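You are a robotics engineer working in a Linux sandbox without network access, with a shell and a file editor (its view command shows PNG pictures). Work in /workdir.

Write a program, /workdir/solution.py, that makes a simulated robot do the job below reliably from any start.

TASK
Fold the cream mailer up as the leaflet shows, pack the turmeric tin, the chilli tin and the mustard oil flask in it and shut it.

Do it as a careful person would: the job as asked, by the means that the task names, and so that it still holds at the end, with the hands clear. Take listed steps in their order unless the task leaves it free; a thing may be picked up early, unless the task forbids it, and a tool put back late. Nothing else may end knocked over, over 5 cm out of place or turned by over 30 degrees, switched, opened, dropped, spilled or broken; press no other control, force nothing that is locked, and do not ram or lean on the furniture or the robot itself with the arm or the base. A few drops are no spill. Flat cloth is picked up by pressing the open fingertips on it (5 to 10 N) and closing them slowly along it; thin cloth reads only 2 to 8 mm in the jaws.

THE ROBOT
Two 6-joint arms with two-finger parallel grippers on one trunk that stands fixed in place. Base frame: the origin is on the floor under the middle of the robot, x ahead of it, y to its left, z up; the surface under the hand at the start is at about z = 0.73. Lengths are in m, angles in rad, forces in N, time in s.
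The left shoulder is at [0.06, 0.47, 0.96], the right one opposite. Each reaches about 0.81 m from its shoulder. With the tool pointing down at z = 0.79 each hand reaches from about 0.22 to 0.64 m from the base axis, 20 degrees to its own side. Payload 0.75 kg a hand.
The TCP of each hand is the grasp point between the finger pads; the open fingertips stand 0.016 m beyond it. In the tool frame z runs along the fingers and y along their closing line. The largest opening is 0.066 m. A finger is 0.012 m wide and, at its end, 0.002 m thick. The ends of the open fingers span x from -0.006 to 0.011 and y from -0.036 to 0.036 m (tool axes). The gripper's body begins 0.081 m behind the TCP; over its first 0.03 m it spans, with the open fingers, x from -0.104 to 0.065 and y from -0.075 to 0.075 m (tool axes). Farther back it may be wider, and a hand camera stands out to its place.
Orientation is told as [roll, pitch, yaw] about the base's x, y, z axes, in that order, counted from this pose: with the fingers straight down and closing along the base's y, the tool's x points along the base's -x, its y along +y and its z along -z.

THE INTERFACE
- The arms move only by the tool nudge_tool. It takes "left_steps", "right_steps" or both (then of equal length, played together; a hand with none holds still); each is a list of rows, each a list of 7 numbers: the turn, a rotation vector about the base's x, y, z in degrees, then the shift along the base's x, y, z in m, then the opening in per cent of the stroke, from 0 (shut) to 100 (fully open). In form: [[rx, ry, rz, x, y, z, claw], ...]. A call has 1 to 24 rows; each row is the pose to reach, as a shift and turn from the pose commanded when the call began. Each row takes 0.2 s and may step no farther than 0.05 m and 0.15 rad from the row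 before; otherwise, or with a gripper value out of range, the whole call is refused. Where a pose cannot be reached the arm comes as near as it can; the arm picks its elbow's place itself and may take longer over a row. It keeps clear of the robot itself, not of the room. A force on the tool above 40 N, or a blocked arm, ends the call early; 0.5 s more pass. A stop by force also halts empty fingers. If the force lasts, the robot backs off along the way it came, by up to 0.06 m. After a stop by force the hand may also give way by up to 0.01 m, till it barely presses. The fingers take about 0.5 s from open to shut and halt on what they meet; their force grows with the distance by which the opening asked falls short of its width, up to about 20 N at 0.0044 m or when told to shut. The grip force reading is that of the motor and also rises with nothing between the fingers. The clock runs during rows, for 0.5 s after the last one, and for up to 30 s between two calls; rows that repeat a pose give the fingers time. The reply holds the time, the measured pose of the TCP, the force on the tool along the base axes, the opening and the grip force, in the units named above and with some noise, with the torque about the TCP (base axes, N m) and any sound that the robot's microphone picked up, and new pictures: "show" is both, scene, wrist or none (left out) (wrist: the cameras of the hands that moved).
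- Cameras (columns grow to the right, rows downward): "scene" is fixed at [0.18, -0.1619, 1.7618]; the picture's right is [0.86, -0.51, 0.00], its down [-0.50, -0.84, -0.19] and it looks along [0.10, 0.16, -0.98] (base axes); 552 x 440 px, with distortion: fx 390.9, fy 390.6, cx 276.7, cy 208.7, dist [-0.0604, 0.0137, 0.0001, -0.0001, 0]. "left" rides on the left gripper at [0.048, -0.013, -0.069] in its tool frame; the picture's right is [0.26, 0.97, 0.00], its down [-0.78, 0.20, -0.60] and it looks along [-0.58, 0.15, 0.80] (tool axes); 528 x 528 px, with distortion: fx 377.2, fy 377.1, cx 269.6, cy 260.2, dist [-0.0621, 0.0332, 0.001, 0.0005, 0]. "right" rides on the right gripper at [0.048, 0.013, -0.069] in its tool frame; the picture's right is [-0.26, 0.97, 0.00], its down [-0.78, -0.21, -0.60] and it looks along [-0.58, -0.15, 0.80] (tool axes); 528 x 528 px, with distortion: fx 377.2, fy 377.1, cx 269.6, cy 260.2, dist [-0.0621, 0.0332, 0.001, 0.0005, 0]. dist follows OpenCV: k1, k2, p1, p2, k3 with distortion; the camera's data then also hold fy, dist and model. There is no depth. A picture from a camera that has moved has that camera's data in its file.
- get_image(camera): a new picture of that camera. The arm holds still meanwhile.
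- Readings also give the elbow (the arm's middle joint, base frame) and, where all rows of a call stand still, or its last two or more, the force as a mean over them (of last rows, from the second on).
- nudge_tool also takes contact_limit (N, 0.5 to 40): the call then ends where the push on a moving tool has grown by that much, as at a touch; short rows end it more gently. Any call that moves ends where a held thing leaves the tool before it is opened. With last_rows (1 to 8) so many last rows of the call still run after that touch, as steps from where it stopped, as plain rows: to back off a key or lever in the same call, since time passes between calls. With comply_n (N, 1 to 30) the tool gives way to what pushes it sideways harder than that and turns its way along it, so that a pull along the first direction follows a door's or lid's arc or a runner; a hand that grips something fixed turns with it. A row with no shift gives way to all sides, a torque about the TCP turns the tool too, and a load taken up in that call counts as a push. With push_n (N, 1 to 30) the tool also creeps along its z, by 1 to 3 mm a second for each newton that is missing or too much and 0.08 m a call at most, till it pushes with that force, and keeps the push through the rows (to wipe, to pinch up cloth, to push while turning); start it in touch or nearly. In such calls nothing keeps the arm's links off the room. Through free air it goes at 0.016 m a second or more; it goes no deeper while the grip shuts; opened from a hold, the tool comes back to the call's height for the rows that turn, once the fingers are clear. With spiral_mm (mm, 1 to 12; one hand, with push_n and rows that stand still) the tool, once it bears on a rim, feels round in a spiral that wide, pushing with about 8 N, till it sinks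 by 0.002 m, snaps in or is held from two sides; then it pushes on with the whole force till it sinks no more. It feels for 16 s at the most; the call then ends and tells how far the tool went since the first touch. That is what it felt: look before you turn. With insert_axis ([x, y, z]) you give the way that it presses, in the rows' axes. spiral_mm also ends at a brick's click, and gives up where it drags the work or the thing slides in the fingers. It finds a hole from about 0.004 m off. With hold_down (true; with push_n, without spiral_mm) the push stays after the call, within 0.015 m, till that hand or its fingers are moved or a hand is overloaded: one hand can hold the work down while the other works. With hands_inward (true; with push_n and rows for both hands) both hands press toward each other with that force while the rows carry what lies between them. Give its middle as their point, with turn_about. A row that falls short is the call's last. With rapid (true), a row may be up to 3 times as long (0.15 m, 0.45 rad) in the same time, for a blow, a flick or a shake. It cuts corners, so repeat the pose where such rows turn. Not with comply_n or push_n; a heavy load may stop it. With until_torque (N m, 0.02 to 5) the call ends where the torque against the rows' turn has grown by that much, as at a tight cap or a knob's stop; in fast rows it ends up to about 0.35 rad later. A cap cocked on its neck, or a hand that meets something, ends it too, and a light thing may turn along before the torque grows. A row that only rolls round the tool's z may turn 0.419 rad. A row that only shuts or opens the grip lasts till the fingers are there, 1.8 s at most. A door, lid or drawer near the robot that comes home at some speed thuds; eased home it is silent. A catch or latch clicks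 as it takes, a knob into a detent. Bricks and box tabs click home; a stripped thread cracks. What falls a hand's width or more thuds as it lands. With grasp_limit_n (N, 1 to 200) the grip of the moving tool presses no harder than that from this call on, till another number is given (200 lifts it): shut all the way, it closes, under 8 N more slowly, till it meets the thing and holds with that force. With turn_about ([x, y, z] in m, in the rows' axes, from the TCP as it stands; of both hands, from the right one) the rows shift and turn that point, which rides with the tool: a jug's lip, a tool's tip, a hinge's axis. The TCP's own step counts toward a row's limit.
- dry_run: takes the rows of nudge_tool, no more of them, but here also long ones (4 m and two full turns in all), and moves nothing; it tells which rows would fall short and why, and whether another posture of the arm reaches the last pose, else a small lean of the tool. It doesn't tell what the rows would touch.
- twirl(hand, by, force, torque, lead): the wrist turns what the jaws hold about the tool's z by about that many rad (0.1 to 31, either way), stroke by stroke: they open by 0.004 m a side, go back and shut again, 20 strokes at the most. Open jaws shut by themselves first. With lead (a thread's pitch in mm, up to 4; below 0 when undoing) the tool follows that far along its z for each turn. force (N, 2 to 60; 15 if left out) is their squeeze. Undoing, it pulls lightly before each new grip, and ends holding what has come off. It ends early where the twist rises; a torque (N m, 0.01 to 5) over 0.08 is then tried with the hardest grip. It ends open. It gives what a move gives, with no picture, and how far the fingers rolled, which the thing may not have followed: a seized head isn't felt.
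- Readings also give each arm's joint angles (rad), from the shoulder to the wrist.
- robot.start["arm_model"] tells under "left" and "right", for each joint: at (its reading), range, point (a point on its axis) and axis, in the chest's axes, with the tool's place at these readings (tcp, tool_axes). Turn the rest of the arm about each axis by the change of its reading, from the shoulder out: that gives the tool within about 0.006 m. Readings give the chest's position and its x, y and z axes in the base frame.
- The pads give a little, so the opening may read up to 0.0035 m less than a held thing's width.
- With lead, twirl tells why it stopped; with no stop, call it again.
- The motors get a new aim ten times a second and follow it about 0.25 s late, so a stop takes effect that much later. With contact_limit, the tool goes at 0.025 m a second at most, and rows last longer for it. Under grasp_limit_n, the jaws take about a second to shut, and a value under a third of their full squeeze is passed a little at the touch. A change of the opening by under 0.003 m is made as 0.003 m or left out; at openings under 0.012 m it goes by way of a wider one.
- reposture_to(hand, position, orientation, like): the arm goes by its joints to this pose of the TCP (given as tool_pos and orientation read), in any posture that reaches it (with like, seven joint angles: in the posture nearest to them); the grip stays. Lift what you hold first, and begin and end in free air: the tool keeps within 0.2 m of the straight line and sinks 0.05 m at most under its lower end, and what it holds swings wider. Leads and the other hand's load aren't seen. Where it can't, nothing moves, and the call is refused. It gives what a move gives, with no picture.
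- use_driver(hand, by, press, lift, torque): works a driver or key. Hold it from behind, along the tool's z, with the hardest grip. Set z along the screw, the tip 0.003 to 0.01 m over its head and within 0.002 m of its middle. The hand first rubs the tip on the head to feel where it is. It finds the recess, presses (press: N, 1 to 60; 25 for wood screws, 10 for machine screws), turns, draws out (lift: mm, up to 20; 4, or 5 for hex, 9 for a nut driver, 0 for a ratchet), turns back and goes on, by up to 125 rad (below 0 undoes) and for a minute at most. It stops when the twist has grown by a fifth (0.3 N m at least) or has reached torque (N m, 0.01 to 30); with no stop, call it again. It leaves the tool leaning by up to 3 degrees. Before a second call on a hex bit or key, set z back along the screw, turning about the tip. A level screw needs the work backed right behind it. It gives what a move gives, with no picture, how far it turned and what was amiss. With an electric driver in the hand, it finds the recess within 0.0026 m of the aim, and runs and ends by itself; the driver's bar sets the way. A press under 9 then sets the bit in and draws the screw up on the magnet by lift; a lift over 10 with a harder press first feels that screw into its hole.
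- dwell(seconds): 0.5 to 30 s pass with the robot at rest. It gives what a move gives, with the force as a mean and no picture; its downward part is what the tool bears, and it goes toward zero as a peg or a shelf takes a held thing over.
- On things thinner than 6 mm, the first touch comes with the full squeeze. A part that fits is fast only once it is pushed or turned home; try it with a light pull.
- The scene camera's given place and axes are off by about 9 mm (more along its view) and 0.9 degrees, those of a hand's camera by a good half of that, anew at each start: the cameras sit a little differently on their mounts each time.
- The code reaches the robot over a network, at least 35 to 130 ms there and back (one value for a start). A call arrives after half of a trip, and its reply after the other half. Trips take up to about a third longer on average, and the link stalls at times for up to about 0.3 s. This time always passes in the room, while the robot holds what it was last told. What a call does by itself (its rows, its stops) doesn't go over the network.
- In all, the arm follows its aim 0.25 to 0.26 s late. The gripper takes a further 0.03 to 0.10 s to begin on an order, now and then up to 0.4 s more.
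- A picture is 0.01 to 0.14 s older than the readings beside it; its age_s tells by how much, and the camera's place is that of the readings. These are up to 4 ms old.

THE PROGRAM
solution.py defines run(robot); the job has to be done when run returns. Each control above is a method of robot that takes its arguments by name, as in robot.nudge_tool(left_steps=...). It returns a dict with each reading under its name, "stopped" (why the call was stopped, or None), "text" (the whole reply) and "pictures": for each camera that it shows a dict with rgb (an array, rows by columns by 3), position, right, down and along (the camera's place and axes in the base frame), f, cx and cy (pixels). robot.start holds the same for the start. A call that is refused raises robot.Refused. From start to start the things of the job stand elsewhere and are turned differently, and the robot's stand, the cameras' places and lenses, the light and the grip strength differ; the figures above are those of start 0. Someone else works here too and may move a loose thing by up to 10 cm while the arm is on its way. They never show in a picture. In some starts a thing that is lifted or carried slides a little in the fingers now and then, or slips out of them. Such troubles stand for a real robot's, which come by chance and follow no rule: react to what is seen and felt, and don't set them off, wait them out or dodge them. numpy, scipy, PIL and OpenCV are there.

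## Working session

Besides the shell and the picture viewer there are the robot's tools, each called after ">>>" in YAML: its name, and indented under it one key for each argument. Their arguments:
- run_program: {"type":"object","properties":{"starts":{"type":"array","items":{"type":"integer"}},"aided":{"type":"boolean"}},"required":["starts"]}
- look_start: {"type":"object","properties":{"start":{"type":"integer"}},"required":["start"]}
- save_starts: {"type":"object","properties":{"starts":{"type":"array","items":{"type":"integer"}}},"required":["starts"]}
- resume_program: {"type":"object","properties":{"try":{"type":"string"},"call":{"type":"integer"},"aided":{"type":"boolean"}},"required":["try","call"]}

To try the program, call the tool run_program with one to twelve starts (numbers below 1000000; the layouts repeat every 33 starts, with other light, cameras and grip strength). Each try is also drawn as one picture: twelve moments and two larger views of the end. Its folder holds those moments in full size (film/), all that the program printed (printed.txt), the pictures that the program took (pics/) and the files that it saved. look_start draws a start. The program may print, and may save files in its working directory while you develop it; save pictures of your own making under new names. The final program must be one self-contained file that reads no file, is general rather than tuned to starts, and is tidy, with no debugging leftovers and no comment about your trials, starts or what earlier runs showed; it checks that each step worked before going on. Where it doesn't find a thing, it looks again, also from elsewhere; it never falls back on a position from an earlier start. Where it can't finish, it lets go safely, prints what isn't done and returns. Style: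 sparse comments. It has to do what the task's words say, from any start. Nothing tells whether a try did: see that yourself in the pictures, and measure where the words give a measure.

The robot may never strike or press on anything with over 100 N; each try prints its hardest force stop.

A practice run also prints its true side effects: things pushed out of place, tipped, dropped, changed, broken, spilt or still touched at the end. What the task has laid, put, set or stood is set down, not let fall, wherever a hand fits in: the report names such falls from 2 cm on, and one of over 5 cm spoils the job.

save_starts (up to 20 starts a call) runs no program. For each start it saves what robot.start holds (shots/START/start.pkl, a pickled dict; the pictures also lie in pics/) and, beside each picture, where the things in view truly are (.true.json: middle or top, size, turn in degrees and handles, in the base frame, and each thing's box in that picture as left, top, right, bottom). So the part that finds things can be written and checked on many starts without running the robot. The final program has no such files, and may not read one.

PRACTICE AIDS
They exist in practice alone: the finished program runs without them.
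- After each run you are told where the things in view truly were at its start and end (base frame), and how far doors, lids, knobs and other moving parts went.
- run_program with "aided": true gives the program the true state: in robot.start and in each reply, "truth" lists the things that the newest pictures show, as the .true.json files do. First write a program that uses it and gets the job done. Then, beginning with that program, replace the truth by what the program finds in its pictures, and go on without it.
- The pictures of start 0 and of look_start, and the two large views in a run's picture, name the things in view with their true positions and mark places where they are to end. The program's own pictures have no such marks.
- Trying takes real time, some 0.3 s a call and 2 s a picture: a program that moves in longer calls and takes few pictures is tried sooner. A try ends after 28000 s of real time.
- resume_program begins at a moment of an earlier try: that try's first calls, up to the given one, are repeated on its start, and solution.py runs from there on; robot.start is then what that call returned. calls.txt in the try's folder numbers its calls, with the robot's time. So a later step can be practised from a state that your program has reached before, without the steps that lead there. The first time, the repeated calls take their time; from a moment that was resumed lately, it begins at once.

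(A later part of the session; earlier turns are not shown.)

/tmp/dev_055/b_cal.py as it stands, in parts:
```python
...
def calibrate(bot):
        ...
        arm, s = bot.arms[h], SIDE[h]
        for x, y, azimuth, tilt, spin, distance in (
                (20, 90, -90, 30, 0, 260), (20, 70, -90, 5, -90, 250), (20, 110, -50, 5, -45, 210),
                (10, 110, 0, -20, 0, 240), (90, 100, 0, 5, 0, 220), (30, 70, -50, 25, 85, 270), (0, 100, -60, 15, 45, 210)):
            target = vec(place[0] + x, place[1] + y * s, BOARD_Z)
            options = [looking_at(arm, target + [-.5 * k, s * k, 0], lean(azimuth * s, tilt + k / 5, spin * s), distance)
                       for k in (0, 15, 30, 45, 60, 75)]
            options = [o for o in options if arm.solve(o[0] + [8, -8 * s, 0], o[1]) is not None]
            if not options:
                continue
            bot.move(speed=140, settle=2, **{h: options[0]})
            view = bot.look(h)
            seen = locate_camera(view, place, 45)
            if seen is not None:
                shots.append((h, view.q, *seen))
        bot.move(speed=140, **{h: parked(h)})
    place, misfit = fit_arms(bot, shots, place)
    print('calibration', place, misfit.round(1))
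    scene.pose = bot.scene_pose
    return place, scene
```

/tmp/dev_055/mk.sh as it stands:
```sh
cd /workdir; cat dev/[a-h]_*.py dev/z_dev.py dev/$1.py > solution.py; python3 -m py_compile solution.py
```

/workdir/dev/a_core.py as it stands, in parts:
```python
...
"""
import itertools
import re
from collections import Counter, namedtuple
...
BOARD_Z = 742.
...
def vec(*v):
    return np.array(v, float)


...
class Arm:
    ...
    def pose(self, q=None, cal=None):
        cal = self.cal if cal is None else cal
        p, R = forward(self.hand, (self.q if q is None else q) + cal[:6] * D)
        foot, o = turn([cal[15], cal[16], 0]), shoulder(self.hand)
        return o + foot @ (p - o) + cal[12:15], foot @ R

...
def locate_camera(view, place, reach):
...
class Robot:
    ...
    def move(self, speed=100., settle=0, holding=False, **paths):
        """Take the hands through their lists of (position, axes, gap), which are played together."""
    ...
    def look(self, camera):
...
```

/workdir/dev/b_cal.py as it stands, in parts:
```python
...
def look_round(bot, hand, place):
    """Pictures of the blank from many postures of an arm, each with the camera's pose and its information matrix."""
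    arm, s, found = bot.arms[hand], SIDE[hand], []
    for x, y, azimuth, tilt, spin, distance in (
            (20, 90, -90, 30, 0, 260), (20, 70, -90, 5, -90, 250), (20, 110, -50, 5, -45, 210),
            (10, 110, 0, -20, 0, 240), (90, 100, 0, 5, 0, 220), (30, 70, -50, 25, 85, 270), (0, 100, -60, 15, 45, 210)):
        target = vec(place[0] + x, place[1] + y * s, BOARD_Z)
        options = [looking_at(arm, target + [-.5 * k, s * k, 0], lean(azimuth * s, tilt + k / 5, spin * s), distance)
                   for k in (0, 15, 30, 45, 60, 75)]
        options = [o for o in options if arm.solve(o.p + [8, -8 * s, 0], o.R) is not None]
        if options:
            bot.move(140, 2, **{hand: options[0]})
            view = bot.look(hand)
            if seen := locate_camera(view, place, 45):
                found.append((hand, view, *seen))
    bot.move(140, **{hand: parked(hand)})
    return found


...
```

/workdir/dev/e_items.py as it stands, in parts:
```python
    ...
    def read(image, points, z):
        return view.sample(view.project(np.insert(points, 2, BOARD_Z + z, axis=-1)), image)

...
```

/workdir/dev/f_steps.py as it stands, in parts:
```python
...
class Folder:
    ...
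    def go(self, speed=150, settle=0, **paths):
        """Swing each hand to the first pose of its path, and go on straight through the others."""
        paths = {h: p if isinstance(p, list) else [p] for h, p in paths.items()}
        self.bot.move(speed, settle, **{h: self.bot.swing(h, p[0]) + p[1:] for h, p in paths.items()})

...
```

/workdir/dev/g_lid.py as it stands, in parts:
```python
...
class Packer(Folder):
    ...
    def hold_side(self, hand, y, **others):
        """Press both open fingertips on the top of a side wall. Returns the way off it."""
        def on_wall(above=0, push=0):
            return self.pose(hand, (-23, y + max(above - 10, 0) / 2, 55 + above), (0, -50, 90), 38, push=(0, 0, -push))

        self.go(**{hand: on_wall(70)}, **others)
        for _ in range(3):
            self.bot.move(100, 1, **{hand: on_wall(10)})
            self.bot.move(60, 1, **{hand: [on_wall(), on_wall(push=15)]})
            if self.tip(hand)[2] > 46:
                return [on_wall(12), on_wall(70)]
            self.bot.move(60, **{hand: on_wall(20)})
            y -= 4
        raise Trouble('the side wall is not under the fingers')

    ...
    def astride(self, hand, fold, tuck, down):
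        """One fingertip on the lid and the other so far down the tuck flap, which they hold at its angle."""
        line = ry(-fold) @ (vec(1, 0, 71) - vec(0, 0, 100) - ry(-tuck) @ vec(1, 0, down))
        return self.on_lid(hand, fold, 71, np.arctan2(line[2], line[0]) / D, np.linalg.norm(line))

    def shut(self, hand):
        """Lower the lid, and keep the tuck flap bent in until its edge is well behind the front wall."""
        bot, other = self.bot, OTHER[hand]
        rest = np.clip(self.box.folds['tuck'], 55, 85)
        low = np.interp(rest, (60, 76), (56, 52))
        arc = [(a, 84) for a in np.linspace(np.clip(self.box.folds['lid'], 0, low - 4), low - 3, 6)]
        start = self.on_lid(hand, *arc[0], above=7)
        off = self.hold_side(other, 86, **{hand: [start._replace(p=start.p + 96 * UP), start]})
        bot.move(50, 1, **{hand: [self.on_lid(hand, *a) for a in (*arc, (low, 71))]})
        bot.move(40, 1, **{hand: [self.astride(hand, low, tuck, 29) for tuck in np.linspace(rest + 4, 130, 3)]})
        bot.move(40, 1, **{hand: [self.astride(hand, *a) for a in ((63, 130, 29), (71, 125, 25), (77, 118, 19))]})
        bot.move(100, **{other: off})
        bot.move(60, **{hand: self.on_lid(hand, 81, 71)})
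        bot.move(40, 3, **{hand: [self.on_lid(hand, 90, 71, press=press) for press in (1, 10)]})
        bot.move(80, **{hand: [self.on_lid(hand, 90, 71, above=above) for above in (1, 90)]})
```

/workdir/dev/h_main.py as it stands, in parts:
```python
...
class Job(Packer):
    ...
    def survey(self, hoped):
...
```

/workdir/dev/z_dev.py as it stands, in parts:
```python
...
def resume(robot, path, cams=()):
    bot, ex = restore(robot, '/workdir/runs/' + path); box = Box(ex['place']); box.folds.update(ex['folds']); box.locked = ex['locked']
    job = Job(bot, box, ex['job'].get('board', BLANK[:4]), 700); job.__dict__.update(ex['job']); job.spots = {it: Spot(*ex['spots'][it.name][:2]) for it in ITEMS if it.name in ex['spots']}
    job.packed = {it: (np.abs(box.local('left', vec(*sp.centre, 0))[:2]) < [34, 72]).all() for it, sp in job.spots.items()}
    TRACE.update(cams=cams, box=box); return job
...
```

>>> run_program:
  starts: [121,109,128,101]
  aided: true

```text
start 121: the program ran to its end; ended at 27 s after 18 calls; force stops 0; side effects: none; picture: runs/067_start121/film.png
truly, at the start (base frame, m): cream mailer middle [0.248, -0.02, 0.743], turned -90.0 degrees; turmeric tin middle [0.279, 0.313, 0.755], turned -20.0 degrees; cream mailer inside top [0.252, -0.02, 0.744], turned -90.0 degrees; chilli tin middle [0.448, 0.179, 0.755], turned 90.0 degrees; mustard oil flask middle [0.357, -0.21, 0.752], turned -162.0 degrees; cream mailer right back ear middle [0.323, -0.13, 0.743], turned to 0.0 degrees (shut 90.0, open 0.0); cream mailer right lid wing middle [0.402, -0.121, 0.743], turned to 0.0 degrees (shut 90.0, open 0.0); cream mailer right outer wall middle [0.248, -0.137, 0.743], turned to 0.0 degrees (shut 90.0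, open 0.0); cream mailer right wall top middle [0.248, -0.165, 0.743], turned to -0.0 degrees (shut 90.0, open 0.0); cream mailer back wall middle [0.325, -0.02, 0.743], turned to -0.0 degrees (shut 90.0, open 0.0); cream mailer right inner wall middle [0.248, -0.193, 0.743], turned to -0.0 degrees (shut 90.0, open 0.0); cream mailer left lid wing middle [0.402, 0.082, 0.743], turned to 0.0 degrees (shut 90.0, open 0.0); blue styling board middle [0.313, -0.02, 0.736], turned -90.0 degrees; cream mailer lid middle [0.401, -0.02, 0.743], turned to -0.0 degrees (shut 90.0, open 0.0); cream mailer left back ear middle [0.323, 0.091, 0.743], turned to 0.0 degrees (shut 90.0, open 0.0); cream mailer right front ear middle [0.173, -0.13, 0.743], turned to -0.0 degrees (shut 90.0, open 0.0)
truly, at the end (base frame, m): cream mailer middle [0.248, -0.02, 0.743], turned -90.0 degrees; turmeric tin middle [0.279, 0.313, 0.755], turned -20.0 degrees; cream mailer inside top [0.252, -0.02, 0.744], turned -90.0 degrees; chilli tin middle [0.448, 0.179, 0.755], turned 90.0 degrees; mustard oil flask middle [0.357, -0.21, 0.752], turned -162.0 degrees; cream mailer left front ear middle [0.173, 0.091, 0.743], turned to -0.0 degrees (shut 90.0, open 0.0); cream mailer left outer wall middle [0.248, 0.097, 0.743], turned to 0.0 degrees (shut 90.0, open 0.0); cream mailer left wall top middle [0.248, 0.125, 0.743], turned to -0.0 degrees (shut 90.0, open 0.0); cream mailer front wall middle [0.171, -0.02, 0.743], turned to 0.0 degrees (shut 90.0, open 0.0); cream mailer left inner wall middle [0.248, 0.153, 0.743], turned to -0.0 degrees (shut 90.0, open 0.0); cream mailer left back ear middle [0.323, 0.091, 0.743], turned to 0.0 degrees (shut 90.0, open 0.0); cream mailer back wall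 middle [0.325, -0.02, 0.743], turned to -0.0 degrees (shut 90.0, open 0.0); blue styling board middle [0.313, -0.02, 0.736], turned -90.0 degrees; cream mailer right inner wall middle [0.248, -0.193, 0.743], turned to -0.0 degrees (shut 90.0, open 0.0); cream mailer right front ear middle [0.173, -0.13, 0.743], turned to -0.0 degrees (shut 90.0, open 0.0); cream mailer left lid wing middle [0.402, 0.082, 0.743], turned to 0.0 degrees (shut 90.0, open 0.0)
truly, parts that move: cream mailer right back ear turns from 90 (shut) to 0 (open) degrees: 0 at the start, 0 to 0 on the way, 0 at the end; cream mailer right lid wing turns from 90 (shut) to 0 (open) degrees: 0 at the start, 0 to 0 on the way, 0 at the end; cream mailer right outer wall turns from 90 (shut) to 0 (open) degrees: 0 at the start, 0 to 0 on the way, 0 at the end; cream mailer right wall top turns from 90 (shut) to 0 (open) degrees: -0 at the start, -0 to -0 on the way, -0 at the end; cream mailer back wall turns from 90 (shut) to 0 (open) degrees: -0 at the start, -0 to -0 on the way, -0 at the end; cream mailer right inner wall turns from 90 (shut) to 0 (open) degrees: -0 at the start, -0 to -0 on the way, -0 at the end; cream mailer left lid wing turns from 90 (shut) to 0 (open) degrees: 0 at the start, 0 to 0 on the way, 0 at the end; cream mailer lid turns from 90 (shut) to 0 (open) degrees: -0 at the start, -0 to -0 on the way, -0 at the end
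look_round t6 L [-161,162,127] g66 F[0,0,2] R [-51,340,211] g66 F[4,2,1] [4]
look_round t10 L [-88,174,124] g66 F[-3,3,0] R [-52,341,211] g66 F[2,2,0] [6]
look_round t13 L [-129,166,92] g66 F[1,-2,2] R [-52,341,211] g66 F[2,2,-1] [8]
look_round t15 L [-116,112,143] g66 F[-4,5,0] R [-52,341,211] g66 F[2,1,0] [10]
look_round t17 L [-81,104,99] g66 F[0,-2,1] R [-52,341,211] g66 F[2,1,-1] [12]
look_round t21 L [-107,44,162] g66 F[2,-4,-1] R [-52,341,211] g66 F[2,0,-1] [14]
  NOTE 16 nudge_tool ["left hand out of reach, approached as far as the arm can: row 6 (row 6: the arm would meet the robot's body; short by 0.005 m and 0.052 rad)"]
look_round t23 L [-145,84,104] g66 F[0,1,1] R [-52,341,211] g66 F[2,1,0] [16]
withdraw t24 L [-145,84,103] g66 F[0,2,1] R [-52,341,211] g66 F[1,1,0] [17]
withdraw t27 L [-147,87,204] g66 F[0,0,-4] R [-52,341,215] g66 F[2,1,-3] [18]
Not done: a move ended early: left hand out of reach, approached as far as the arm can: row 6 (row 6: the arm would meet the robot's body; short by 0.005 m and 0.052 rad).

start 109: the program ran to its end; ended at 757 s after 334 calls; force stops 0; side effects: none; picture: runs/067_start109/film.png
truly, at the start (base frame, m): cream mailer middle [0.348, -0.02, 0.743], turned -90.0 degrees; turmeric tin middle [0.292, 0.27, 0.755], turned 110.0 degrees; cream mailer inside top [0.352, -0.02, 0.744], turned -90.0 degrees; chilli tin middle [0.451, 0.197, 0.755], turned -177.0 degrees; mustard oil flask middle [0.439, -0.2, 0.752], turned 11.0 degrees; cream mailer left inner wall middle [0.348, 0.153, 0.743], turned to -0.0 degrees (shut 90.0, open 0.0); cream mailer left wall top middle [0.348, 0.125, 0.743], turned to -0.0 degrees (shut 90.0, open 0.0); cream mailer right outer wall middle [0.348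, -0.137, 0.743], turned to 0.0 degrees (shut 90.0, open 0.0); cream mailer right wall top middle [0.348, -0.165, 0.743], turned to -0.0 degrees (shut 90.0, open 0.0); cream mailer right front ear middle [0.273, -0.13, 0.743], turned to -0.0 degrees (shut 90.0, open 0.0); cream mailer right inner wall middle [0.348, -0.193, 0.743], turned to -0.0 degrees (shut 90.0, open 0.0); cream mailer left outer wall middle [0.348, 0.097, 0.743], turned to 0.0 degrees (shut 90.0, open 0.0); cream mailer right back ear middle [0.423, -0.13, 0.743], turned to 0.0 degrees (shut 90.0, open 0.0); cream mailer left back ear middle [0.423, 0.09, 0.743], turned to 0.0 degrees (shut 90.0, open 0.0); cream mailer left front ear middle [0.273, 0.09, 0.743], turned to -0.0 degrees (shut 90.0, open 0.0); cream mailer front wall middle [0.271, -0.02, 0.743], turned to 0.0 degrees (shut 90.0, open 0.0)
truly, at the end (base frame, m): cream mailer middle [0.339, -0.014, 0.743], turned -89.0 degrees; chilli tin middle [0.365, -0.051, 0.757], turned -167.0 degrees; cream mailer right wall top middle [0.341, -0.103, 0.795], turned to 96.8 degrees (shut 90.0, open 0.0); cream mailer left wall top middle [0.338, 0.075, 0.795], turned to 95.9 degrees (shut 90.0, open 0.0); cream mailer right outer wall middle [0.341, -0.105, 0.769], turned to 89.5 degrees (shut 90.0, open 0.0); cream mailer right lid wing middle [0.339, -0.08, 0.783], turned to 147.2 degrees (shut 90.0, open 0.0); cream mailer right inner wall middle [0.341, -0.1, 0.769], turned to 83.1 degrees (shut 90.0, open 0.0); cream mailer left outer wall middle [0.338, 0.077, 0.769], turned to 89.5 degrees (shut 90.0, open 0.0); cream mailer left lid wing middle [0.337, 0.067, 0.774], turned to 93.1 degrees (shut 90.0, open 0.0); cream mailer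 left inner wall middle [0.338, 0.072, 0.769], turned to 83.3 degrees (shut 90.0, open 0.0); cream mailer lid middle [0.339, -0.014, 0.793], turned to 90.4 degrees (shut 90.0, open 0.0); cream mailer tuck flap middle [0.29, -0.015, 0.769], turned to 89.1 degrees (shut 90.0, open 0.0); cream mailer front wall middle [0.288, -0.015, 0.769], turned to 89.0 degrees (shut 90.0, open 0.0); cream mailer back wall middle [0.39, -0.013, 0.769], turned to 91.4 degrees (shut 90.0, open 0.0); blue styling board middle [0.413, -0.02, 0.736], turned -90.0 degrees; red towel middle [0.571, 0.478, 0.755], its own corners [[0.664, 0.406, 0.731], [0.557, 0.498, 0.731], [0.521, 0.412, 0.731], [0.652, 0.522, 0.731]], 21% lying open
truly, parts that move: cream mailer left inner wall turns from 90 (shut) to 0 (open) degrees: -0 at the start, -0.2 to 107 on the way, 83.3 at the end; cream mailer left wall top turns from 90 (shut) to 0 (open) degrees: -0 at the start, -1.5 to 103 on the way, 95.9 at the end; cream mailer right outer wall turns from 90 (shut) to 0 (open) degrees: 0 at the start, 0 to 90.9 on the way, 89.5 at the end; cream mailer right wall top turns from 90 (shut) to 0 (open) degrees: -0 at the start, -0 to 97.7 on the way, 96.8 at the end; cream mailer right front ear turns from 90 (shut) to 0 (open) degrees: -0 at the start, -26.5 to 165.4 on the way, 89.4 at the end; cream mailer right inner wall turns from 90 (shut) to 0 (open) degrees: -0 at the start, -0 to 107.1 on the way, 83.1 at the end; cream mailer left outer wall turns from 90 (shut) to 0 (open) degrees: 0 at the start, -1.5 to 90.5 on the way, 89.5 at the end; cream mailer right back ear turns from 90 (shut) to 0 (open) degrees: 0 at the start, -1.2 to 166.8 on the way, 89.5 at the end
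]
fold_wing t670 L [-53,12,24] g1 F[0,-2,14] R [46,61,96] g10 F[3,2,-2] [294]
fold_wing t672 L [-53,12,24] g1 F[-1,-1,15] R [23,159,129] g40 F[3,2,-2] [295]
leave_fron t674 L [-79,10,24] g66 F[2,-5,-2] R [22,160,130] g40 F[4,2,-2] [296]
leave_fron t675 L [-79,43,133] g66 F[2,-4,0] R [23,160,130] g40 F[4,2,-2] [297]
rest t682 L [-4,170,197] g66 F[3,-2,-2] R [2,170,196] g64 F[3,2,-2] [299]
SEEN[302] t682 333,-8,-1.2 (335,-9,-1,tilt0) TF79/80 LWT90/96 LIW90/83 RLW92/93 t:6,50 c:6,-56 m:9,-2
STEP fold the left wing
hold_front t688 L [-4,169,197] g66 F[2,-1,-1] R [-79,11,25] g64 F[-1,-4,1] [303]
hold_front t691 L [-4,169,197] g66 F[1,-2,-2] R [-51,10,25] g1 F[2,6,16] [304]
fold_wing t696 L [73,115,96] g66 F[-4,3,2] R [-51,10,25] g1 F[0,6,16] [305]
fold_wing t700 L [47,62,94] g8 F[4,-2,-2] R [-51,10,25] g1 F[1,4,15] [306]
fold_wing t703 L [46,61,95] g8 F[2,-3,-3] R [-51,11,25] g1 F[1,3,14] [307]
fold_wing t705 L [22,157,128] g40 F[4,-2,-2] R [-51,11,25] g1 F[0,3,15] [308]
leave_fron t706 L [21,158,129] g40 F[4,-2,-2] R [-76,9,24] g66 F[2,4,-3] [309]
leave_fron t708 L [21,158,129] g40 F[2,-2,-2] R [-77,42,133] g66 F[2,3,-1] [310]
rest t715 L [-4,170,198] g65 F[4,-1,-2] R [3,171,198] g66 F[3,2,-1] [312]
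SEEN[315] t715 334,-10,-0.7 (335,-10,-1,tilt0) TF78/80 LLW91/93 LWT90/96 LIW90/83 RLW92/93 t:8,51 c:11,-56 m:12,-1
STEP shut the lid
hold_side t725 L [59,-25,140] g65 F[1,-2,2] R [-23,116,125] g38 F[-3,-2,1] [317]
hold_side t726 L [59,-25,140] g65 F[0,-1,1] R [-23,86,64] g38 F[-2,-2,1] [318]
hold_side t728 L [59,-25,139] g65 F[0,-1,1] R [-23,85,56] g38 F[3,1,23] [319]
shut t732 L [-6,-26,99] g65 F[-2,5,2] R [-24,85,56] g38 F[1,1,24] [320]
  NOTE 321 nudge_tool ['stopped in row 15 (left hand): the held thing left the tool; the commanded pose is now the measured one']
shut t738 L [-13,-28,99] g26 F[-4,0,2] R [-24,86,56] g38 F[4,6,20] [322]
shut t741 L [-20,-27,76] g26 F[-2,2,4] R [-24,86,56] g38 F[5,5,21] [323]
shut t742 L [-18,-28,77] g26 F[0,2,-1] R [-22,117,123] g38 F[4,3,-1] [324]
shut t745 L [-16,-24,66] g66 F[-2,5,2] R [-23,118,122] g38 F[4,4,-3] [325]
shut t747 L [-18,-23,53] g66 F[2,-3,15] R [-23,118,123] g38 F[2,2,-2] [326]
shut t749 L [-17,-23,140] g66 F[0,1,-3] R [-24,118,123] g38 F[2,2,-2] [327]
rest t755 L [-1,171,195] g66 F[4,-3,-1] R [1,170,195] g66 F[2,2,-1] [329]
SEEN[334] t757 336,-13,0.9 (339,-14,1,tilt0) L92/90 TF135/89 LLW91/93 LWT90/96 LIW90/83 RLW92/147 RWT90/97 RIW90/83 t:7,53 c:7,-53/28,-38 m:10,2/16,-0
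The mailer is folded, packed and shut.

start 128: the program ran to its end; ended at 882 s after 388 calls; force stops 0; side effects: none; picture: runs/067_start128/film.png
truly, at the start (base frame, m): cream mailer middle [0.298, -0.07, 0.743], turned -90.0 degrees; turmeric tin middle [0.281, 0.173, 0.755], turned 113.0 degrees; cream mailer inside top [0.302, -0.07, 0.744], turned -90.0 degrees; chilli tin middle [0.421, 0.242, 0.755], turned 43.0 degrees; mustard oil flask middle [0.417, -0.298, 0.752], turned -99.0 degrees; cream mailer left inner wall middle [0.298, 0.103, 0.743], turned to -0.0 degrees (shut 90.0, open 0.0); cream mailer back wall middle [0.375, -0.07, 0.743], turned to -0.0 degrees (shut 90.0, open 0.0); cream mailer left wall top middle [0.298, 0.075, 0.743], turned to -0.0 degrees (shut 90.0, open 0.0); cream mailer right outer wall middle [0.298, -0.187, 0.743], turned to 0.0 degrees (shut 90.0, open 0.0); blue styling board middle [0.363, -0.07, 0.736], turned -90.0 degrees; cream mailer right back ear middle [0.373, -0.18, 0.743], turned to 0.0 degrees (shut 90.0, open 0.0); cream mailer left back ear middle [0.373, 0.04, 0.743], turned to 0.0 degrees (shut 90.0, open 0.0); cream mailer right wall top middle [0.298, -0.215, 0.743], turned to -0.0 degrees (shut 90.0, open 0.0); cream mailer front wall middle [0.221, -0.07, 0.743], turned to 0.0 degrees (shut 90.0, open 0.0); cream mailer left outer wall middle [0.298, 0.047, 0.743], turned to 0.0 degrees (shut 90.0, open 0.0); cream mailer right front ear middle [0.223, -0.18, 0.743], turned to -0.0 degrees (shut 90.0, open 0.0)
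truly, at the end (base frame, m): cream mailer middle [0.313, -0.021, 0.743], turned -94.0 degrees; chilli tin middle [0.312, -0.072, 0.757], turned 39.0 degrees; cream mailer right wall top middle [0.306, -0.109, 0.795], turned to 97.1 degrees (shut 90.0, open 0.0); cream mailer left wall top middle [0.319, 0.068, 0.795], turned to 96.6 degrees (shut 90.0, open 0.0); cream mailer left lid wing middle [0.314, 0.061, 0.788], turned to 93.6 degrees (shut 90.0, open 0.0); cream mailer right lid wing middle [0.303, -0.091, 0.791], turned to 126.6 degrees (shut 90.0, open 0.0); cream mailer right outer wall middle [0.306, -0.111, 0.769], turned to 89.5 degrees (shut 90.0, open 0.0); cream mailer left outer wall middle [0.32, 0.07, 0.769], turned to 89.5 degrees (shut 90.0, open 0.0); cream mailer right inner wall middle [0.306, -0.106, 0.769], turned to 82.1 degrees (shut 90.0, open 0.0); cream mailer left inner wall middle [0.319, 0.065, 0.769], turned to 82.5 degrees (shut 90.0, open 0.0); cream mailer lid middle [0.314, -0.021, 0.806], turned to 76.0 degrees (shut 90.0, open 0.0); cream mailer tuck flap middle [0.264, -0.017, 0.794], turned to 100.1 degrees (shut 90.0, open 0.0); cream mailer back wall middle [0.363, -0.025, 0.769], turned to 91.2 degrees (shut 90.0, open 0.0); blue styling board middle [0.363, -0.07, 0.736], turned -90.0 degrees; cream mailer front wall middle [0.261, -0.017, 0.769], turned to 89.1 degrees (shut 90.0, open 0.0); red towel middle [0.521, 0.428, 0.755], its own corners [[0.614, 0.356, 0.731], [0.507, 0.448, 0.731], [0.471, 0.362, 0.731], [0.602, 0.472, 0.731]], 21% lying open
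truly, parts that move: cream mailer left inner wall turns from 90 (shut) to 0 (open) degrees: -0 at the start, -0 to 106.2 on the way, 82.5 at the end; cream mailer back wall turns from 90 (shut) to 0 (open) degrees: -0 at the start, -0.1 to 143.3 on the way, 91.2 at the end; cream mailer left wall top turns from 90 (shut) to 0 (open) degrees: -0 at the start, -1.4 to 102.7 on the way, 96.6 at the end; cream mailer right outer wall turns from 90 (shut) to 0 (open) degrees: 0 at the start, -0.1 to 91 on the way, 89.5 at the end; cream mailer right back ear turns from 90 (shut) to 0 (open) degrees: 0 at the start, -0.9 to 168.4 on the way, 89.5 at the end; cream mailer left back ear turns from 90 (shut) to 0 (open) degrees: 0 at the start, -6.4 to 166.4 on the way, 89.5 at the end; cream mailer right wall top turns from 90 (shut) to 0 (open) degrees: -0 at the start, -0 to 98 on the way, 97.1 at the end; cream mailer front wall turns from 90 (shut) to 0 (open) degrees: 0 at the start, 0 to 148 on the way, 89.1 at the end
ut t796 L [-18,-24,142] g66 F[0,0,-2] R [-23,116,124] g38 F[2,1,-2] [349]
rest t802 L [6,171,195] g66 F[3,-2,-2] R [-6,170,198] g66 F[2,2,-2] [351]
SEEN[354] t802 330,-17,0.1 (325,-21,0,tilt0) L77/75 TF95/100 LLW91/94 LWT90/97 LIW90/82 RLW90/125 RWT90/97 RIW90/83 t:15,56 c:13,-50/-2,-56 m:23,-3
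STEP shut the lid
hold_side t812 L [-6,-24,118] g66 F[1,-1,2] R [-22,116,125] g38 F[-2,-1,2] [356]
hold_side t814 L [-6,-24,116] g66 F[0,-1,2] R [-23,86,66] g38 F[-3,-4,4] [357]
hold_side t815 L [-6,-24,116] g66 F[1,1,2] R [-22,85,59] g38 F[1,1,24] [358]
shut t818 L [-5,-26,99] g66 F[-3,5,1] R [-23,86,59] g38 F[1,1,24] [359]
shut t822 L [-3,-27,100] g26 F[2,-3,0] R [-24,85,59] g38 F[0,1,24] [360]
shut t825 L [-12,-26,80] g26 F[3,1,3] R [-24,86,59] g38 F[0,0,25] [361]
shut t826 L [-13,-27,80] g27 F[1,1,0] R [-22,113,122] g38 F[3,2,-3] [362]
shut t829 L [-15,-25,69] g66 F[-1,4,2] R [-22,115,122] g38 F[3,3,-2] [363]
shut t831 L [-18,-23,54] g66 F[3,-4,14] R [-22,115,122] g38 F[3,3,-3] [364]
shut t833 L [-19,-24,141] g66 F[0,0,-3] R [-23,115,122] g38 F[1,1,-2] [365]
rest t839 L [0,170,197] g66 F[3,-3,-1] R [-1,171,196] g66 F[3,1,-1] [367]
SEEN[370] t839 325,-17,-1.4 (321,-20,-2,tilt0) L78/76 TF95/100 LLW91/94 LWT90/97 LIW90/82 RLW90/126 RWT90/97 RIW90/82 t:18,57 c:19,-49/-2,-55 m:28,-2
STEP shut the lid
hold_side t849 L [-6,-25,118] g66 F[1,0,1] R [-22,116,125] g38 F[-2,-1,1] [372]
hold_side t851 L [-6,-25,116] g66 F[1,-1,2] R [-24,87,65] g38 F[-2,-2,1] [373]
hold_side t852 L [-6,-25,116] g66 F[0,0,2] R [-23,86,59] g38 F[0,0,23] [374]
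shut t855 L [-4,-25,99] g66 F[-2,2,2] R [-23,86,59] g38 F[-1,-1,24] [375]
shut t859 L [-4,-26,98] g26 F[1,-3,0] R [-23,86,59] g38 F[2,0,24] [376]
shut t862 L [-12,-26,80] g26 F[3,0,2] R [-23,86,59] g38 F[0,-1,25] [377]
shut t864 L [-13,-27,81] g28 F[1,0,-1] R [-23,116,124] g38 F[3,3,-2] [378]
shut t866 L [-16,-25,68] g66 F[-1,5,2] R [-23,117,124] g38 F[3,3,-3] [379]
shut t868 L [-18,-24,54] g66 F[2,-4,15] R [-23,117,124] g38 F[2,2,-3] [380]
shut t870 L [-19,-24,141] g66 F[1,0,-2] R [-23,117,124] g38 F[2,2,-2] [381]
rest t877 L [-4,171,196] g66 F[4,-2,-2] R [3,170,196] g66 F[3,3,-2] [383]
SEEN[386] t877 318,-17,-3.6 (313,-21,-4,tilt0) L78/76 TF96/100 LLW90/94 LWT90/97 LIW90/82 RLW90/127 RWT90/97 RIW90/82 t:23,58 c:28,-48/-2,-55 m:35,0
STEP shut the lid
withdraw t880 L [-3,172,196] g66 F[2,-2,-1] R [17,169,196] g66 F[2,2,-2] [387]
withdraw t882 L [-2,172,223] g66 F[1,0,-4] R [17,169,222] g66 F[0,0,-4] [388]
Not done: could not shut the lid.

start 101: the program ran to its end; ended at 762 s after 325 calls; force stops 0; side effects: none; picture: runs/067_start101/film.png
truly, at the start (base frame, m): cream mailer middle [0.398, -0.12, 0.743], turned -90.0 degrees; turmeric tin middle [0.434, 0.138, 0.755], turned -146.0 degrees; cream mailer inside top [0.402, -0.12, 0.744], turned -90.0 degrees; chilli tin middle [0.636, 0.179, 0.755], turned 109.0 degrees; mustard oil flask middle [0.446, -0.383, 0.752], turned -20.0 degrees; cream mailer front wall middle [0.321, -0.12, 0.743], turned to 0.0 degrees (shut 90.0, open 0.0); cream mailer right front ear middle [0.323, -0.23, 0.743], turned to -0.0 degrees (shut 90.0, open 0.0); cream mailer left front ear middle [0.323, -0.01, 0.743], turned to -0.0 degrees (shut 90.0, open 0.0); cream mailer right outer wall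 middle [0.398, -0.237, 0.743], turned to 0.0 degrees (shut 90.0, open 0.0); cream mailer right wall top middle [0.398, -0.265, 0.743], turned to -0.0 degrees (shut 90.0, open 0.0); cream mailer left inner wall middle [0.398, 0.053, 0.743], turned to -0.0 degrees (shut 90.0, open 0.0); cream mailer left wall top middle [0.398, 0.025, 0.743], turned to -0.0 degrees (shut 90.0, open 0.0); cream mailer left outer wall middle [0.398, -0.003, 0.743], turned to 0.0 degrees (shut 90.0, open 0.0); cream mailer right inner wall middle [0.398, -0.293, 0.743], turned to -0.0 degrees (shut 90.0, open 0.0); cream mailer back wall middle [0.475, -0.12, 0.743], turned to -0.0 degrees (shut 90.0, open 0.0); blue styling board middle [0.463, -0.12, 0.736], turned -90.0 degrees
truly, at the end (base frame, m): cream mailer middle [0.338, -0.013, 0.743], turned -89.0 degrees; cream mailer left wall top middle [0.336, 0.075, 0.795], turned to 96.7 degrees (shut 90.0, open 0.0); cream mailer right wall top middle [0.34, -0.102, 0.795], turned to 87.8 degrees (shut 90.0, open 0.0); cream mailer left outer wall middle [0.336, 0.078, 0.769], turned to 89.5 degrees (shut 90.0, open 0.0); cream mailer left lid wing middle [0.335, 0.068, 0.774], turned to 93.2 degrees (shut 90.0, open 0.0); cream mailer right outer wall middle [0.34, -0.104, 0.769], turned to 89.5 degrees (shut 90.0, open 0.0); cream mailer right lid wing middle [0.339, -0.095, 0.774], turned to 92.7 degrees (shut 90.0, open 0.0); cream mailer left inner wall middle [0.336, 0.072, 0.769], turned to 82.5 degrees (shut 90.0, open 0.0); cream mailer right inner wall middle [0.34, -0.099, 0.77], turned to 91.4 degrees (shut 90.0, open 0.0); cream mailer lid middle [0.338, -0.013, 0.793], turned to 90.7 degrees (shut 90.0, open 0.0);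 blue styling board middle [0.463, -0.12, 0.736], turned -90.0 degrees; cream mailer back wall middle [0.388, -0.012, 0.769], turned to 91.5 degrees (shut 90.0, open 0.0); cream mailer tuck flap middle [0.289, -0.015, 0.768], turned to 88.8 degrees (shut 90.0, open 0.0); cream mailer front wall middle [0.287, -0.015, 0.769], turned to 89.0 degrees (shut 90.0, open 0.0); red towel middle [0.621, 0.378, 0.755], its own corners [[0.714, 0.306, 0.731], [0.607, 0.398, 0.731], [0.571, 0.312, 0.731], [0.702, 0.422, 0.731]], 21% lying open
truly, parts that move: cream mailer front wall turns from 90 (shut) to 0 (open) degrees: 0 at the start, 0 to 148.8 on the way, 89 at the end; cream mailer right front ear turns from 90 (shut) to 0 (open) degrees: -0 at the start, -27.1 to 163.9 on the way, 89.4 at the end; cream mailer left front ear turns from 90 (shut) to 0 (open) degrees: -0 at the start, -27.1 to 164 on the way, 89.4 at the end; cream mailer right outer wall turns from 90 (shut) to 0 (open) degrees: 0 at the start, 0 to 90.7 on the way, 89.5 at the end; cream mailer right wall top turns from 90 (shut) to 0 (open) degrees: -0 at the start, -0 to 93 on the way, 87.8 at the end; cream mailer left inner wall turns from 90 (shut) to 0 (open) degrees: -0 at the start, -0 to 107.1 on the way, 82.5 at the end; cream mailer left wall top turns from 90 (shut) to 0 (open) degrees: -0 at the start, -1.3 to 102.7 on the way, 96.7 at the end; cream mailer left outer wall turns from 90 (shut) to 0 (open) degrees: 0 at the start, -1.4 to 90.5 on the way, 89.5 at the end
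6 F[2,0,-1] [285]
fold_wing t671 L [-51,10,26] g1 F[1,-4,15] R [73,116,96] g66 F[-3,-1,2] [286]
fold_wing t674 L [-51,11,26] g1 F[1,-4,15] R [47,61,94] g8 F[3,2,-1] [287]
fold_wing t677 L [-51,11,26] g1 F[1,-4,16] R [46,61,94] g8 F[3,2,-3] [288]
fold_wing t679 L [-52,11,26] g1 F[1,-1,16] R [22,158,128] g40 F[3,1,-2] [289]
leave_fron t680 L [-77,10,23] g66 F[3,-4,-3] R [22,159,128] g40 F[2,1,-4] [290]
leave_fron t682 L [-78,43,132] g66 F[2,-4,-2] R [21,159,128] g40 F[3,2,-4] [291]
rest t689 L [2,171,198] g66 F[3,-1,-1] R [0,171,195] g64 F[4,2,-2] [293]
SEEN[296] t689 339,-16,0.1 (338,-15,0,tilt0) TF81/82 LWT90/97 LIW90/82 RLW91/93 t:-2,48 c:6,-53 m:5,-4
STEP fold the left wing
hold_front t696 L [0,169,198] g66 F[3,-1,-2] R [-78,11,28] g64 F[0,-4,1] [297]
hold_front t699 L [0,170,198] g66 F[3,0,-2] R [-52,9,27] g1 F[0,4,18] [298]
fold_wing t704 L [75,114,97] g66 F[-4,2,2] R [-52,9,26] g1 F[1,4,17] [299]
fold_wing t707 L [48,61,95] g8 F[4,-2,-2] R [-52,10,26] g1 F[1,3,17] [300]
fold_wing t710 L [47,61,95] g8 F[3,-3,-3] R [-52,9,27] g1 F[1,3,16] [301]
fold_wing t712 L [22,159,129] g40 F[4,-1,-2] R [-52,10,27] g1 F[0,1,17] [302]
leave_fron t714 L [21,159,129] g40 F[3,-2,-3] R [-77,10,24] g66 F[3,5,-2] [303]
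leave_fron t715 L [21,159,129] g40 F[3,-1,-3] R [-77,43,133] g66 F[2,5,-1] [304]
rest t722 L [2,170,196] g66 F[4,0,-2] R [0,171,197] g66 F[3,3,-2] [306]
SEEN[309] t722 340,-15,0.6 (339,-14,1,tilt0) TF82/82 LLW90/93 LWT90/97 LIW90/82 RLW91/93 t:-1,48 c:10,-52 m:8,-2
STEP shut the lid
hold_side t732 L [60,-24,139] g66 F[1,-2,2] R [-22,117,125] g38 F[-3,-1,1] [311]
hold_side t734 L [59,-24,138] g66 F[1,0,2] R [-22,88,65] g38 F[-4,-2,2] [312]
hold_side t736 L [59,-24,137] g66 F[0,-1,1] R [-23,88,57] g38 F[1,-1,18] [313]
shut t739 L [-5,-26,99] g66 F[-2,5,2] R [-23,88,56] g38 F[3,-2,18] [314]
shut t744 L [-8,-26,96] g25 F[0,1,-1] R [-23,90,54] g38 F[2,-2,17] [315]
shut t747 L [-19,-26,72] g27 F[-2,2,0] R [-24,90,53] g38 F[2,-3,19] [316]
shut t748 L [-19,-26,73] g27 F[-2,2,-2] R [-22,116,123] g38 F[3,2,-2] [317]
shut t751 L [-17,-24,66] g66 F[-1,5,2] R [-23,117,123] g38 F[3,2,-2] [318]
shut t753 L [-19,-22,53] g66 F[2,-3,14] R [-23,117,123] g38 F[2,2,-1] [319]
shut t755 L [-19,-24,143] g66 F[0,0,-2] R [-23,117,123] g38 F[1,1,-2] [320]
rest t762 L [2,171,196] g66 F[4,-2,-2] R [-2,171,196] g66 F[3,2,-2] [322]
SEEN[325] t762 339,-14,0.7 (338,-13,1,tilt0) L92/91 TF59/89 LLW90/93 LWT90/97 LIW90/82 RLW91/93 t:1,47 c:12,-54 m:10,-3
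The mailer is folded, packed and shut.
```

```bash
cd /workdir; for s in 109 128; do echo "## $s"; grep -E "^(SEEN|STEP|Not done|The mailer|calibration|[a-z ]+: [a-z])|NOTE" runs/067_start$s/printed.txt | cut -c1-135 | sed -n '1,200p' | grep -v "^STEP" | tail -n +1 | awk 'NR<=40' ; done; grep -E "^(shut|hold_side)" runs/067_start128/printed.txt | sed -n 4,14p
```

```text
## 109
calibration [345.28 -19.52  -0.09] [0.5 1.1 0.8 1.  1.8 1.1 0.6 0.6 1.5 2.  0.7 0.8 0.8 0.8]
SEEN[37] t56 346,-19,-0.0 (348,-20,0,tilt0) t:-56,288 c:103,217 m:88,-180
SEEN[55] t92 346,-19,-0.0 (348,-20,0,tilt0) t:-56,288 c:-/117,279 m:89,-180
SEEN[64] t114 346,-19,-0.0 (348,-20,0,tilt0) t:-55,291 c:115,280 m:88,-180
SEEN[82] t150 346,-19,-0.0 (348,-20,0,tilt0) t:-55,290 c:115,280 m:88,-280
SEEN[97] t184 344,-17,0.2 (346,-18,0,tilt0) FW88/88 LFE-3/-11 RFE-3/-11 t:-52,288 c:118,277 m:88,-283
SEEN[116] t233 339,-13,-0.4 (342,-13,0,tilt0) FW87 BW83 LFE-3/-11 RFE-3/-11 t:-51,284 c:120,275 m:96,-285
SEEN[131] t272 339,-12,-0.1 (341,-12,0,tilt0) FW84 BW83 LFE-3/-11 RFE92/93 RBE94/94 t:-49,283 c:122,273 m:95,-287
SEEN[146] t310 340,-14,-1.3 (342,-15,-1,tilt0) FW82 BW84 LFE90/90 LBE92/92 RFE93/93 RBE94/94 t:-56,284 c:115,278 m:100,-283
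SEEN[166] t354 339,-15,-1.3 (341,-16,-1,tilt0) FW82 BW84 LFE90/90 LBE92/92 LOW31/27 LWT9/32 LIW21/5 RFE93/93 RBE94/94 t:-54,285 c:116,2
SEEN[186] t400 338,-13,-1.3 (340,-14,-1,tilt0) FW82 BW83 LFE90/90 LBE92/92 LOW30/26 LWT10/31 LIW22/5 RFE93 RBE94/94 ROW27 RWT32/39 RIW1
  NOTE 197 nudge_tool ['heard: click']
SEEN[204] t444 337,-11,-0.6 (339,-12,-1,tilt0) LFE90/90 LBE92 LOW29/26 LWT10/31 LIW21/5 t:-49,282 c:121,273 m:100,-287
  NOTE 214 nudge_tool ['heard: click']
SEEN[221] t486 334,-14,-2.0 (336,-14,-2,tilt0) t:-53,284 c:117,279 m:109,-281
SEEN[239] t531 334,-14,-2.0 (336,-14,-2,tilt0) t:-2,50 c:117,279 m:109,-282
SEEN[257] t574 334,-14,-2.0 (336,-14,-2,tilt0) t:-2,50 c:2,-56 m:109,-282
SEEN[275] t615 334,-14,-2.0 (336,-14,-2,tilt0) t:-2,51 c:2,-55 m:-2,0
SEEN[289] t650 335,-10,-0.7 (337,-11,-1,tilt0) TF79/80 LWT90/97 LIW90/83 t:-2,51 c:2,-56 m:-2,-0
SEEN[302] t682 333,-8,-1.2 (335,-9,-1,tilt0) TF79/80 LWT90/96 LIW90/83 RLW92/93 t:6,50 c:6,-56 m:9,-2
SEEN[315] t715 334,-10,-0.7 (335,-10,-1,tilt0) TF78/80 LLW91/93 LWT90/96 LIW90/83 RLW92/93 t:8,51 c:11,-56 m:12,-1
  NOTE 321 nudge_tool ['stopped in row 15 (left hand): the held thing left the tool; the commanded pose is now the measured one']
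SEEN[334] t757 336,-13,0.9 (339,-14,1,tilt0) L92/90 TF135/89 LLW91/93 LWT90/96 LIW90/83 RLW92/147 RWT90/97 RIW90/83 t:7,53 c:7,-53/28,-
The mailer is folded, packed and shut.
## 128
calibration [304.59 -66.83   0.58] [0.9 1.1 1.3 0.7 2.9 0.9 1.  1.5 1.1 1.3 1.9 1.7 1.8]
SEEN[37] t56 305,-67,0.7 (298,-70,0,tilt0) t:-17,243 c:123,311 m:118,-228/109,-233
SEEN[56] t96 305,-67,0.7 (298,-70,0,tilt0) t:-17,243 c:123,311 m:128,-279/119,-285
SEEN[64] t108 341,-66,0.1 (334,-69,-1,tilt0) t:-55,242 c:84,311 m:95,-279/86,-285
SEEN[79] t142 339,-63,0.4 (332,-67,0,tilt0) FW87/88 LFE-3/-10 RFE-3/-10 t:-53,240 c:87,308 m:95,-282/86,-287
SEEN[97] t190 335,-60,-0.0 (328,-63,-1,tilt0) FW86 BW83 LFE-3/-10 RFE-3/-10 t:-50,236 c:89,306 m:102,-284/93,-290
SEEN[112] t234 334,-58,0.2 (327,-62,0,tilt0) FW85 BW83 LFE-3/-10 RFE91/92 RBE99/98 t:-48,234 c:91,304 m:101,-287/92,-292
SEEN[127] t272 333,-59,-0.1 (327,-63,-1,tilt0) FW84 BW83 LFE90/90 LBE93/94 RFE91/91 RBE98/98 t:-49,235 c:90,305 m:103,-285/94,-291
SEEN[147] t315 332,-61,-0.1 (326,-64,-1,tilt0) FW84 BW83 LFE89/90 LBE94/94 LOW31/26 LWT19/36 LIW15/5 RFE91/91 RBE98/98 t:-48,237 c:91,3
SEEN[167] t362 332,-60,-0.1 (325,-63,-1,tilt0) FW84 BW83 LFE89/90 LBE93 LOW29/26 LWT20/36 LIW16/5 RFE91/91 RBE98 ROW30/27 RWT14/39 RIW3
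  NOTE 177 nudge_tool ['heard: click']
SEEN[184] t405 331,-56,0.9 (324,-60,0,tilt0) LFE89/90 LBE93/94 LOW29/26 LWT20/36 LIW16/5 t:-42,234 c:98,301 m:101,-289/92,-295
  NOTE 193 nudge_tool ['heard: click']
SEEN[200] t446 328,-58,-0.3 (322,-61,-1,tilt0) t:-44,234 c:94,304 m:109,-286/100,-291
SEEN[209] t463 340,-19,0.4 (334,-23,0,tilt0) t:-54,197 c:86,266/83,261 m:93,-326/84,-331
SEEN[227] t505 340,-20,0.5 (334,-23,0,tilt0) t:-0,49/-6,47 c:86,266/83,261 m:93,-325/84,-331
SEEN[245] t548 340,-20,0.6 (334,-24,0,tilt0) t:-0,50 c:-3,-53/-10,-54 m:92,-325/83,-330
SEEN[263] t590 340,-20,0.6 (334,-24,0,tilt0) t:0,53/-6,52 c:-2,-53/-10,-54 m:-2,-2/-8,-3
SEEN[277] t622 340,-16,1.9 (334,-20,1,tilt0) TF79/80 LWT90/97 LIW90/82 t:0,53/-6,51 c:-3,-53/-9,-55 m:-2,-2/-8,-4
SEEN[290] t655 341,-14,1.7 (333,-18,1,tilt0) TF77/80 LWT90/97 LIW90/82 RLW92/93 t:4,52/-2,50 c:-2,-54/-9,-56 m:12,-6/5,-8
SEEN[303] t687 340,-13,1.8 (333,-17,1,tilt0) TF78/80 LLW92/94 LWT90/97 LIW90/82 RLW91/93 t:6,53/-0,50 c:2,-53/-5,-55 m:13,-6
  NOTE 309 nudge_tool ['stopped in row 15 (left hand): the held thing left the tool; the commanded pose is now the measured one']
SEEN[322] t729 338,-17,3.0 (333,-21,3,tilt0) L76/74 TF111/101 LLW92/94 LWT90/97 LIW90/82 RLW91/122 RWT90/97 RIW90/83 t:9,56/4,51 c:2,-5
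SEEN[338] t766 334,-17,1.9 (329,-21,1,tilt0) L77/75 TF111/100 LLW92/94 LWT90/97 LIW90/82 RLW91/125 RWT90/97 RIW90/83 t:12,56 c:7,-50/-2
SEEN[354] t802 330,-17,0.1 (325,-21,0,tilt0) L77/75 TF95/100 LLW91/94 LWT90/97 LIW90/82 RLW90/125 RWT90/97 RIW90/83 t:15,56 c:13,-50/-2
SEEN[370] t839 325,-17,-1.4 (321,-20,-2,tilt0) L78/76 TF95/100 LLW91/94 LWT90/97 LIW90/82 RLW90/126 RWT90/97 RIW90/82 t:18,57 c:19,-49/
SEEN[386] t877 318,-17,-3.6 (313,-21,-4,tilt0) L78/76 TF96/100 LLW90/94 LWT90/97 LIW90/82 RLW90/127 RWT90/97 RIW90/82 t:23,58 c:28,-48/
Not done: could not shut the lid.
hold_side t697 L [58,-27,140] g64 F[1,0,2] R [-23,118,124] g38 F[-2,-1,0] [305]
hold_side t699 L [58,-26,139] g64 F[1,-1,1] R [-23,86,64] g38 F[-2,-2,2] [306]
hold_side t700 L [58,-26,139] g64 F[0,-1,1] R [-25,85,57] g38 F[0,1,21] [307]
shut t704 L [-6,-26,100] g64 F[-2,5,2] R [-25,86,57] g38 F[1,2,24] [308]
shut t709 L [-13,-30,99] g25 F[-4,-1,4] R [-25,86,57] g38 F[1,3,22] [310]
shut t713 L [-15,-27,75] g29 F[0,-1,1] R [-24,86,57] g38 F[-1,0,24] [311]
shut t714 L [-17,-29,76] g28 F[0,-1,0] R [-23,118,122] g38 F[4,3,-2] [312]
shut t717 L [-16,-23,66] g66 F[-1,4,2] R [-24,118,122] g38 F[3,2,-2] [313]
shut t719 L [-17,-23,53] g66 F[3,-4,17] R [-24,118,122] g38 F[3,2,-2] [314]
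shut t721 L [-19,-24,141] g66 F[1,0,-2] R [-24,118,122] g38 F[1,3,-3] [315]
hold_side t738 L [-5,-26,119] g66 F[1,0,2] R [-22,116,125] g38 F[-2,-2,1] [324]
```

```bash
cd /workdir; cat > /tmp/sub.py <<'E'
def sub(f,*pairs):
    f='/workdir/dev/'+f
    s=open(f).read()
    for a,b in pairs:
        assert s.count(a)==1,(f,a,s.count(a))
        s=s.replace(a,b)
    open(f,'w').write(s)
E
python3 - <<'E'
exec(open('/tmp/sub.py').read())
sub('g_lid.py',
('''        def on_wall(above=0, push=0):
            return self.pose(hand, (-23, y + max(above - 10, 0) / 2, 55 + above), (0, -50, 90), 38, push=(0, 0, -push))

        self.go(**{hand: on_wall(70)}, **others)
''','''        def on_wall(above=0, out=0, push=0):
            return self.pose(hand, (-23, y + out, 55 + above), (0, -50, 90), 38, push=(0, 0, -push))

        self.go(**{hand: on_wall(70, 30)}, **others)
'''),
("return [on_wall(12), on_wall(70)]","return [on_wall(3), on_wall(14, 10), on_wall(70, 30)]"),
("self.hold_side(other, 86,","self.hold_side(other, 87,"),
('''        bot.move(40, 1, **{hand: [self.astride(hand, *a) for a in ((63, 130, 29), (71, 125, 25), (77, 118, 19))]})
        bot.move(100, **{other: off})
''','''        bot.move(80, **{other: off})
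        bot.move(40, 1, **{hand: [self.astride(hand, *a) for a in ((63, 130, 29), (71, 125, 25), (77, 118, 19))]})
'''))
sub('b_cal.py',("target = vec(place[0] + x, place[1] + y * s, BOARD_Z)","target = vec(max(place[0], 310) + x, place[1] + y * s, BOARD_Z)"),
('''        if options:
            bot.move(140, 2, **{hand: options[0]})
            view = bot.look(hand)
            if seen := locate_camera(view, place, 45):
                found.append((hand, view, *seen))
''','''        with contextlib.suppress(Trouble, IndexError):
            bot.move(140, 2, **{hand: options[0]})
            view = bot.look(hand)
            if seen := locate_camera(view, place, 45):
                found.append((hand, view, *seen))
'''))
sub('b_cal.py',("        with contextlib.suppress(Trouble, IndexError):\n","        if not options:\n            continue\n        with contextlib.suppress(Trouble):\n"))
sub('a_core.py',("import itertools\n","import contextlib\nimport itertools\n"))
E
cat > dev/e15.py <<'E'
def fine_steps():
    mv = Robot.move
    def fine(self, speed=100., settle=0, holding=False, **paths):
        if len(paths) == 1 and isinstance(next(iter(paths.values())), list) and sys._getframe(1).f_code.co_name != 'go':
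            (h, ps), = paths.items()
            for p in ps: mv(self, speed, settle, holding, **{h: p})
        else: mv(self, speed, settle, holding, **paths)
    Robot.move = fine
def run(robot):
    job = resume(robot, '067_start128/ck_303.pkl', ('scene', 'left', 'right'))
    fine_steps()
    job.shut('left')
    job.survey({'lid': 90, 'tuck': 89})
E
sh dev/mk.sh e15
```

```text
(no output)
```

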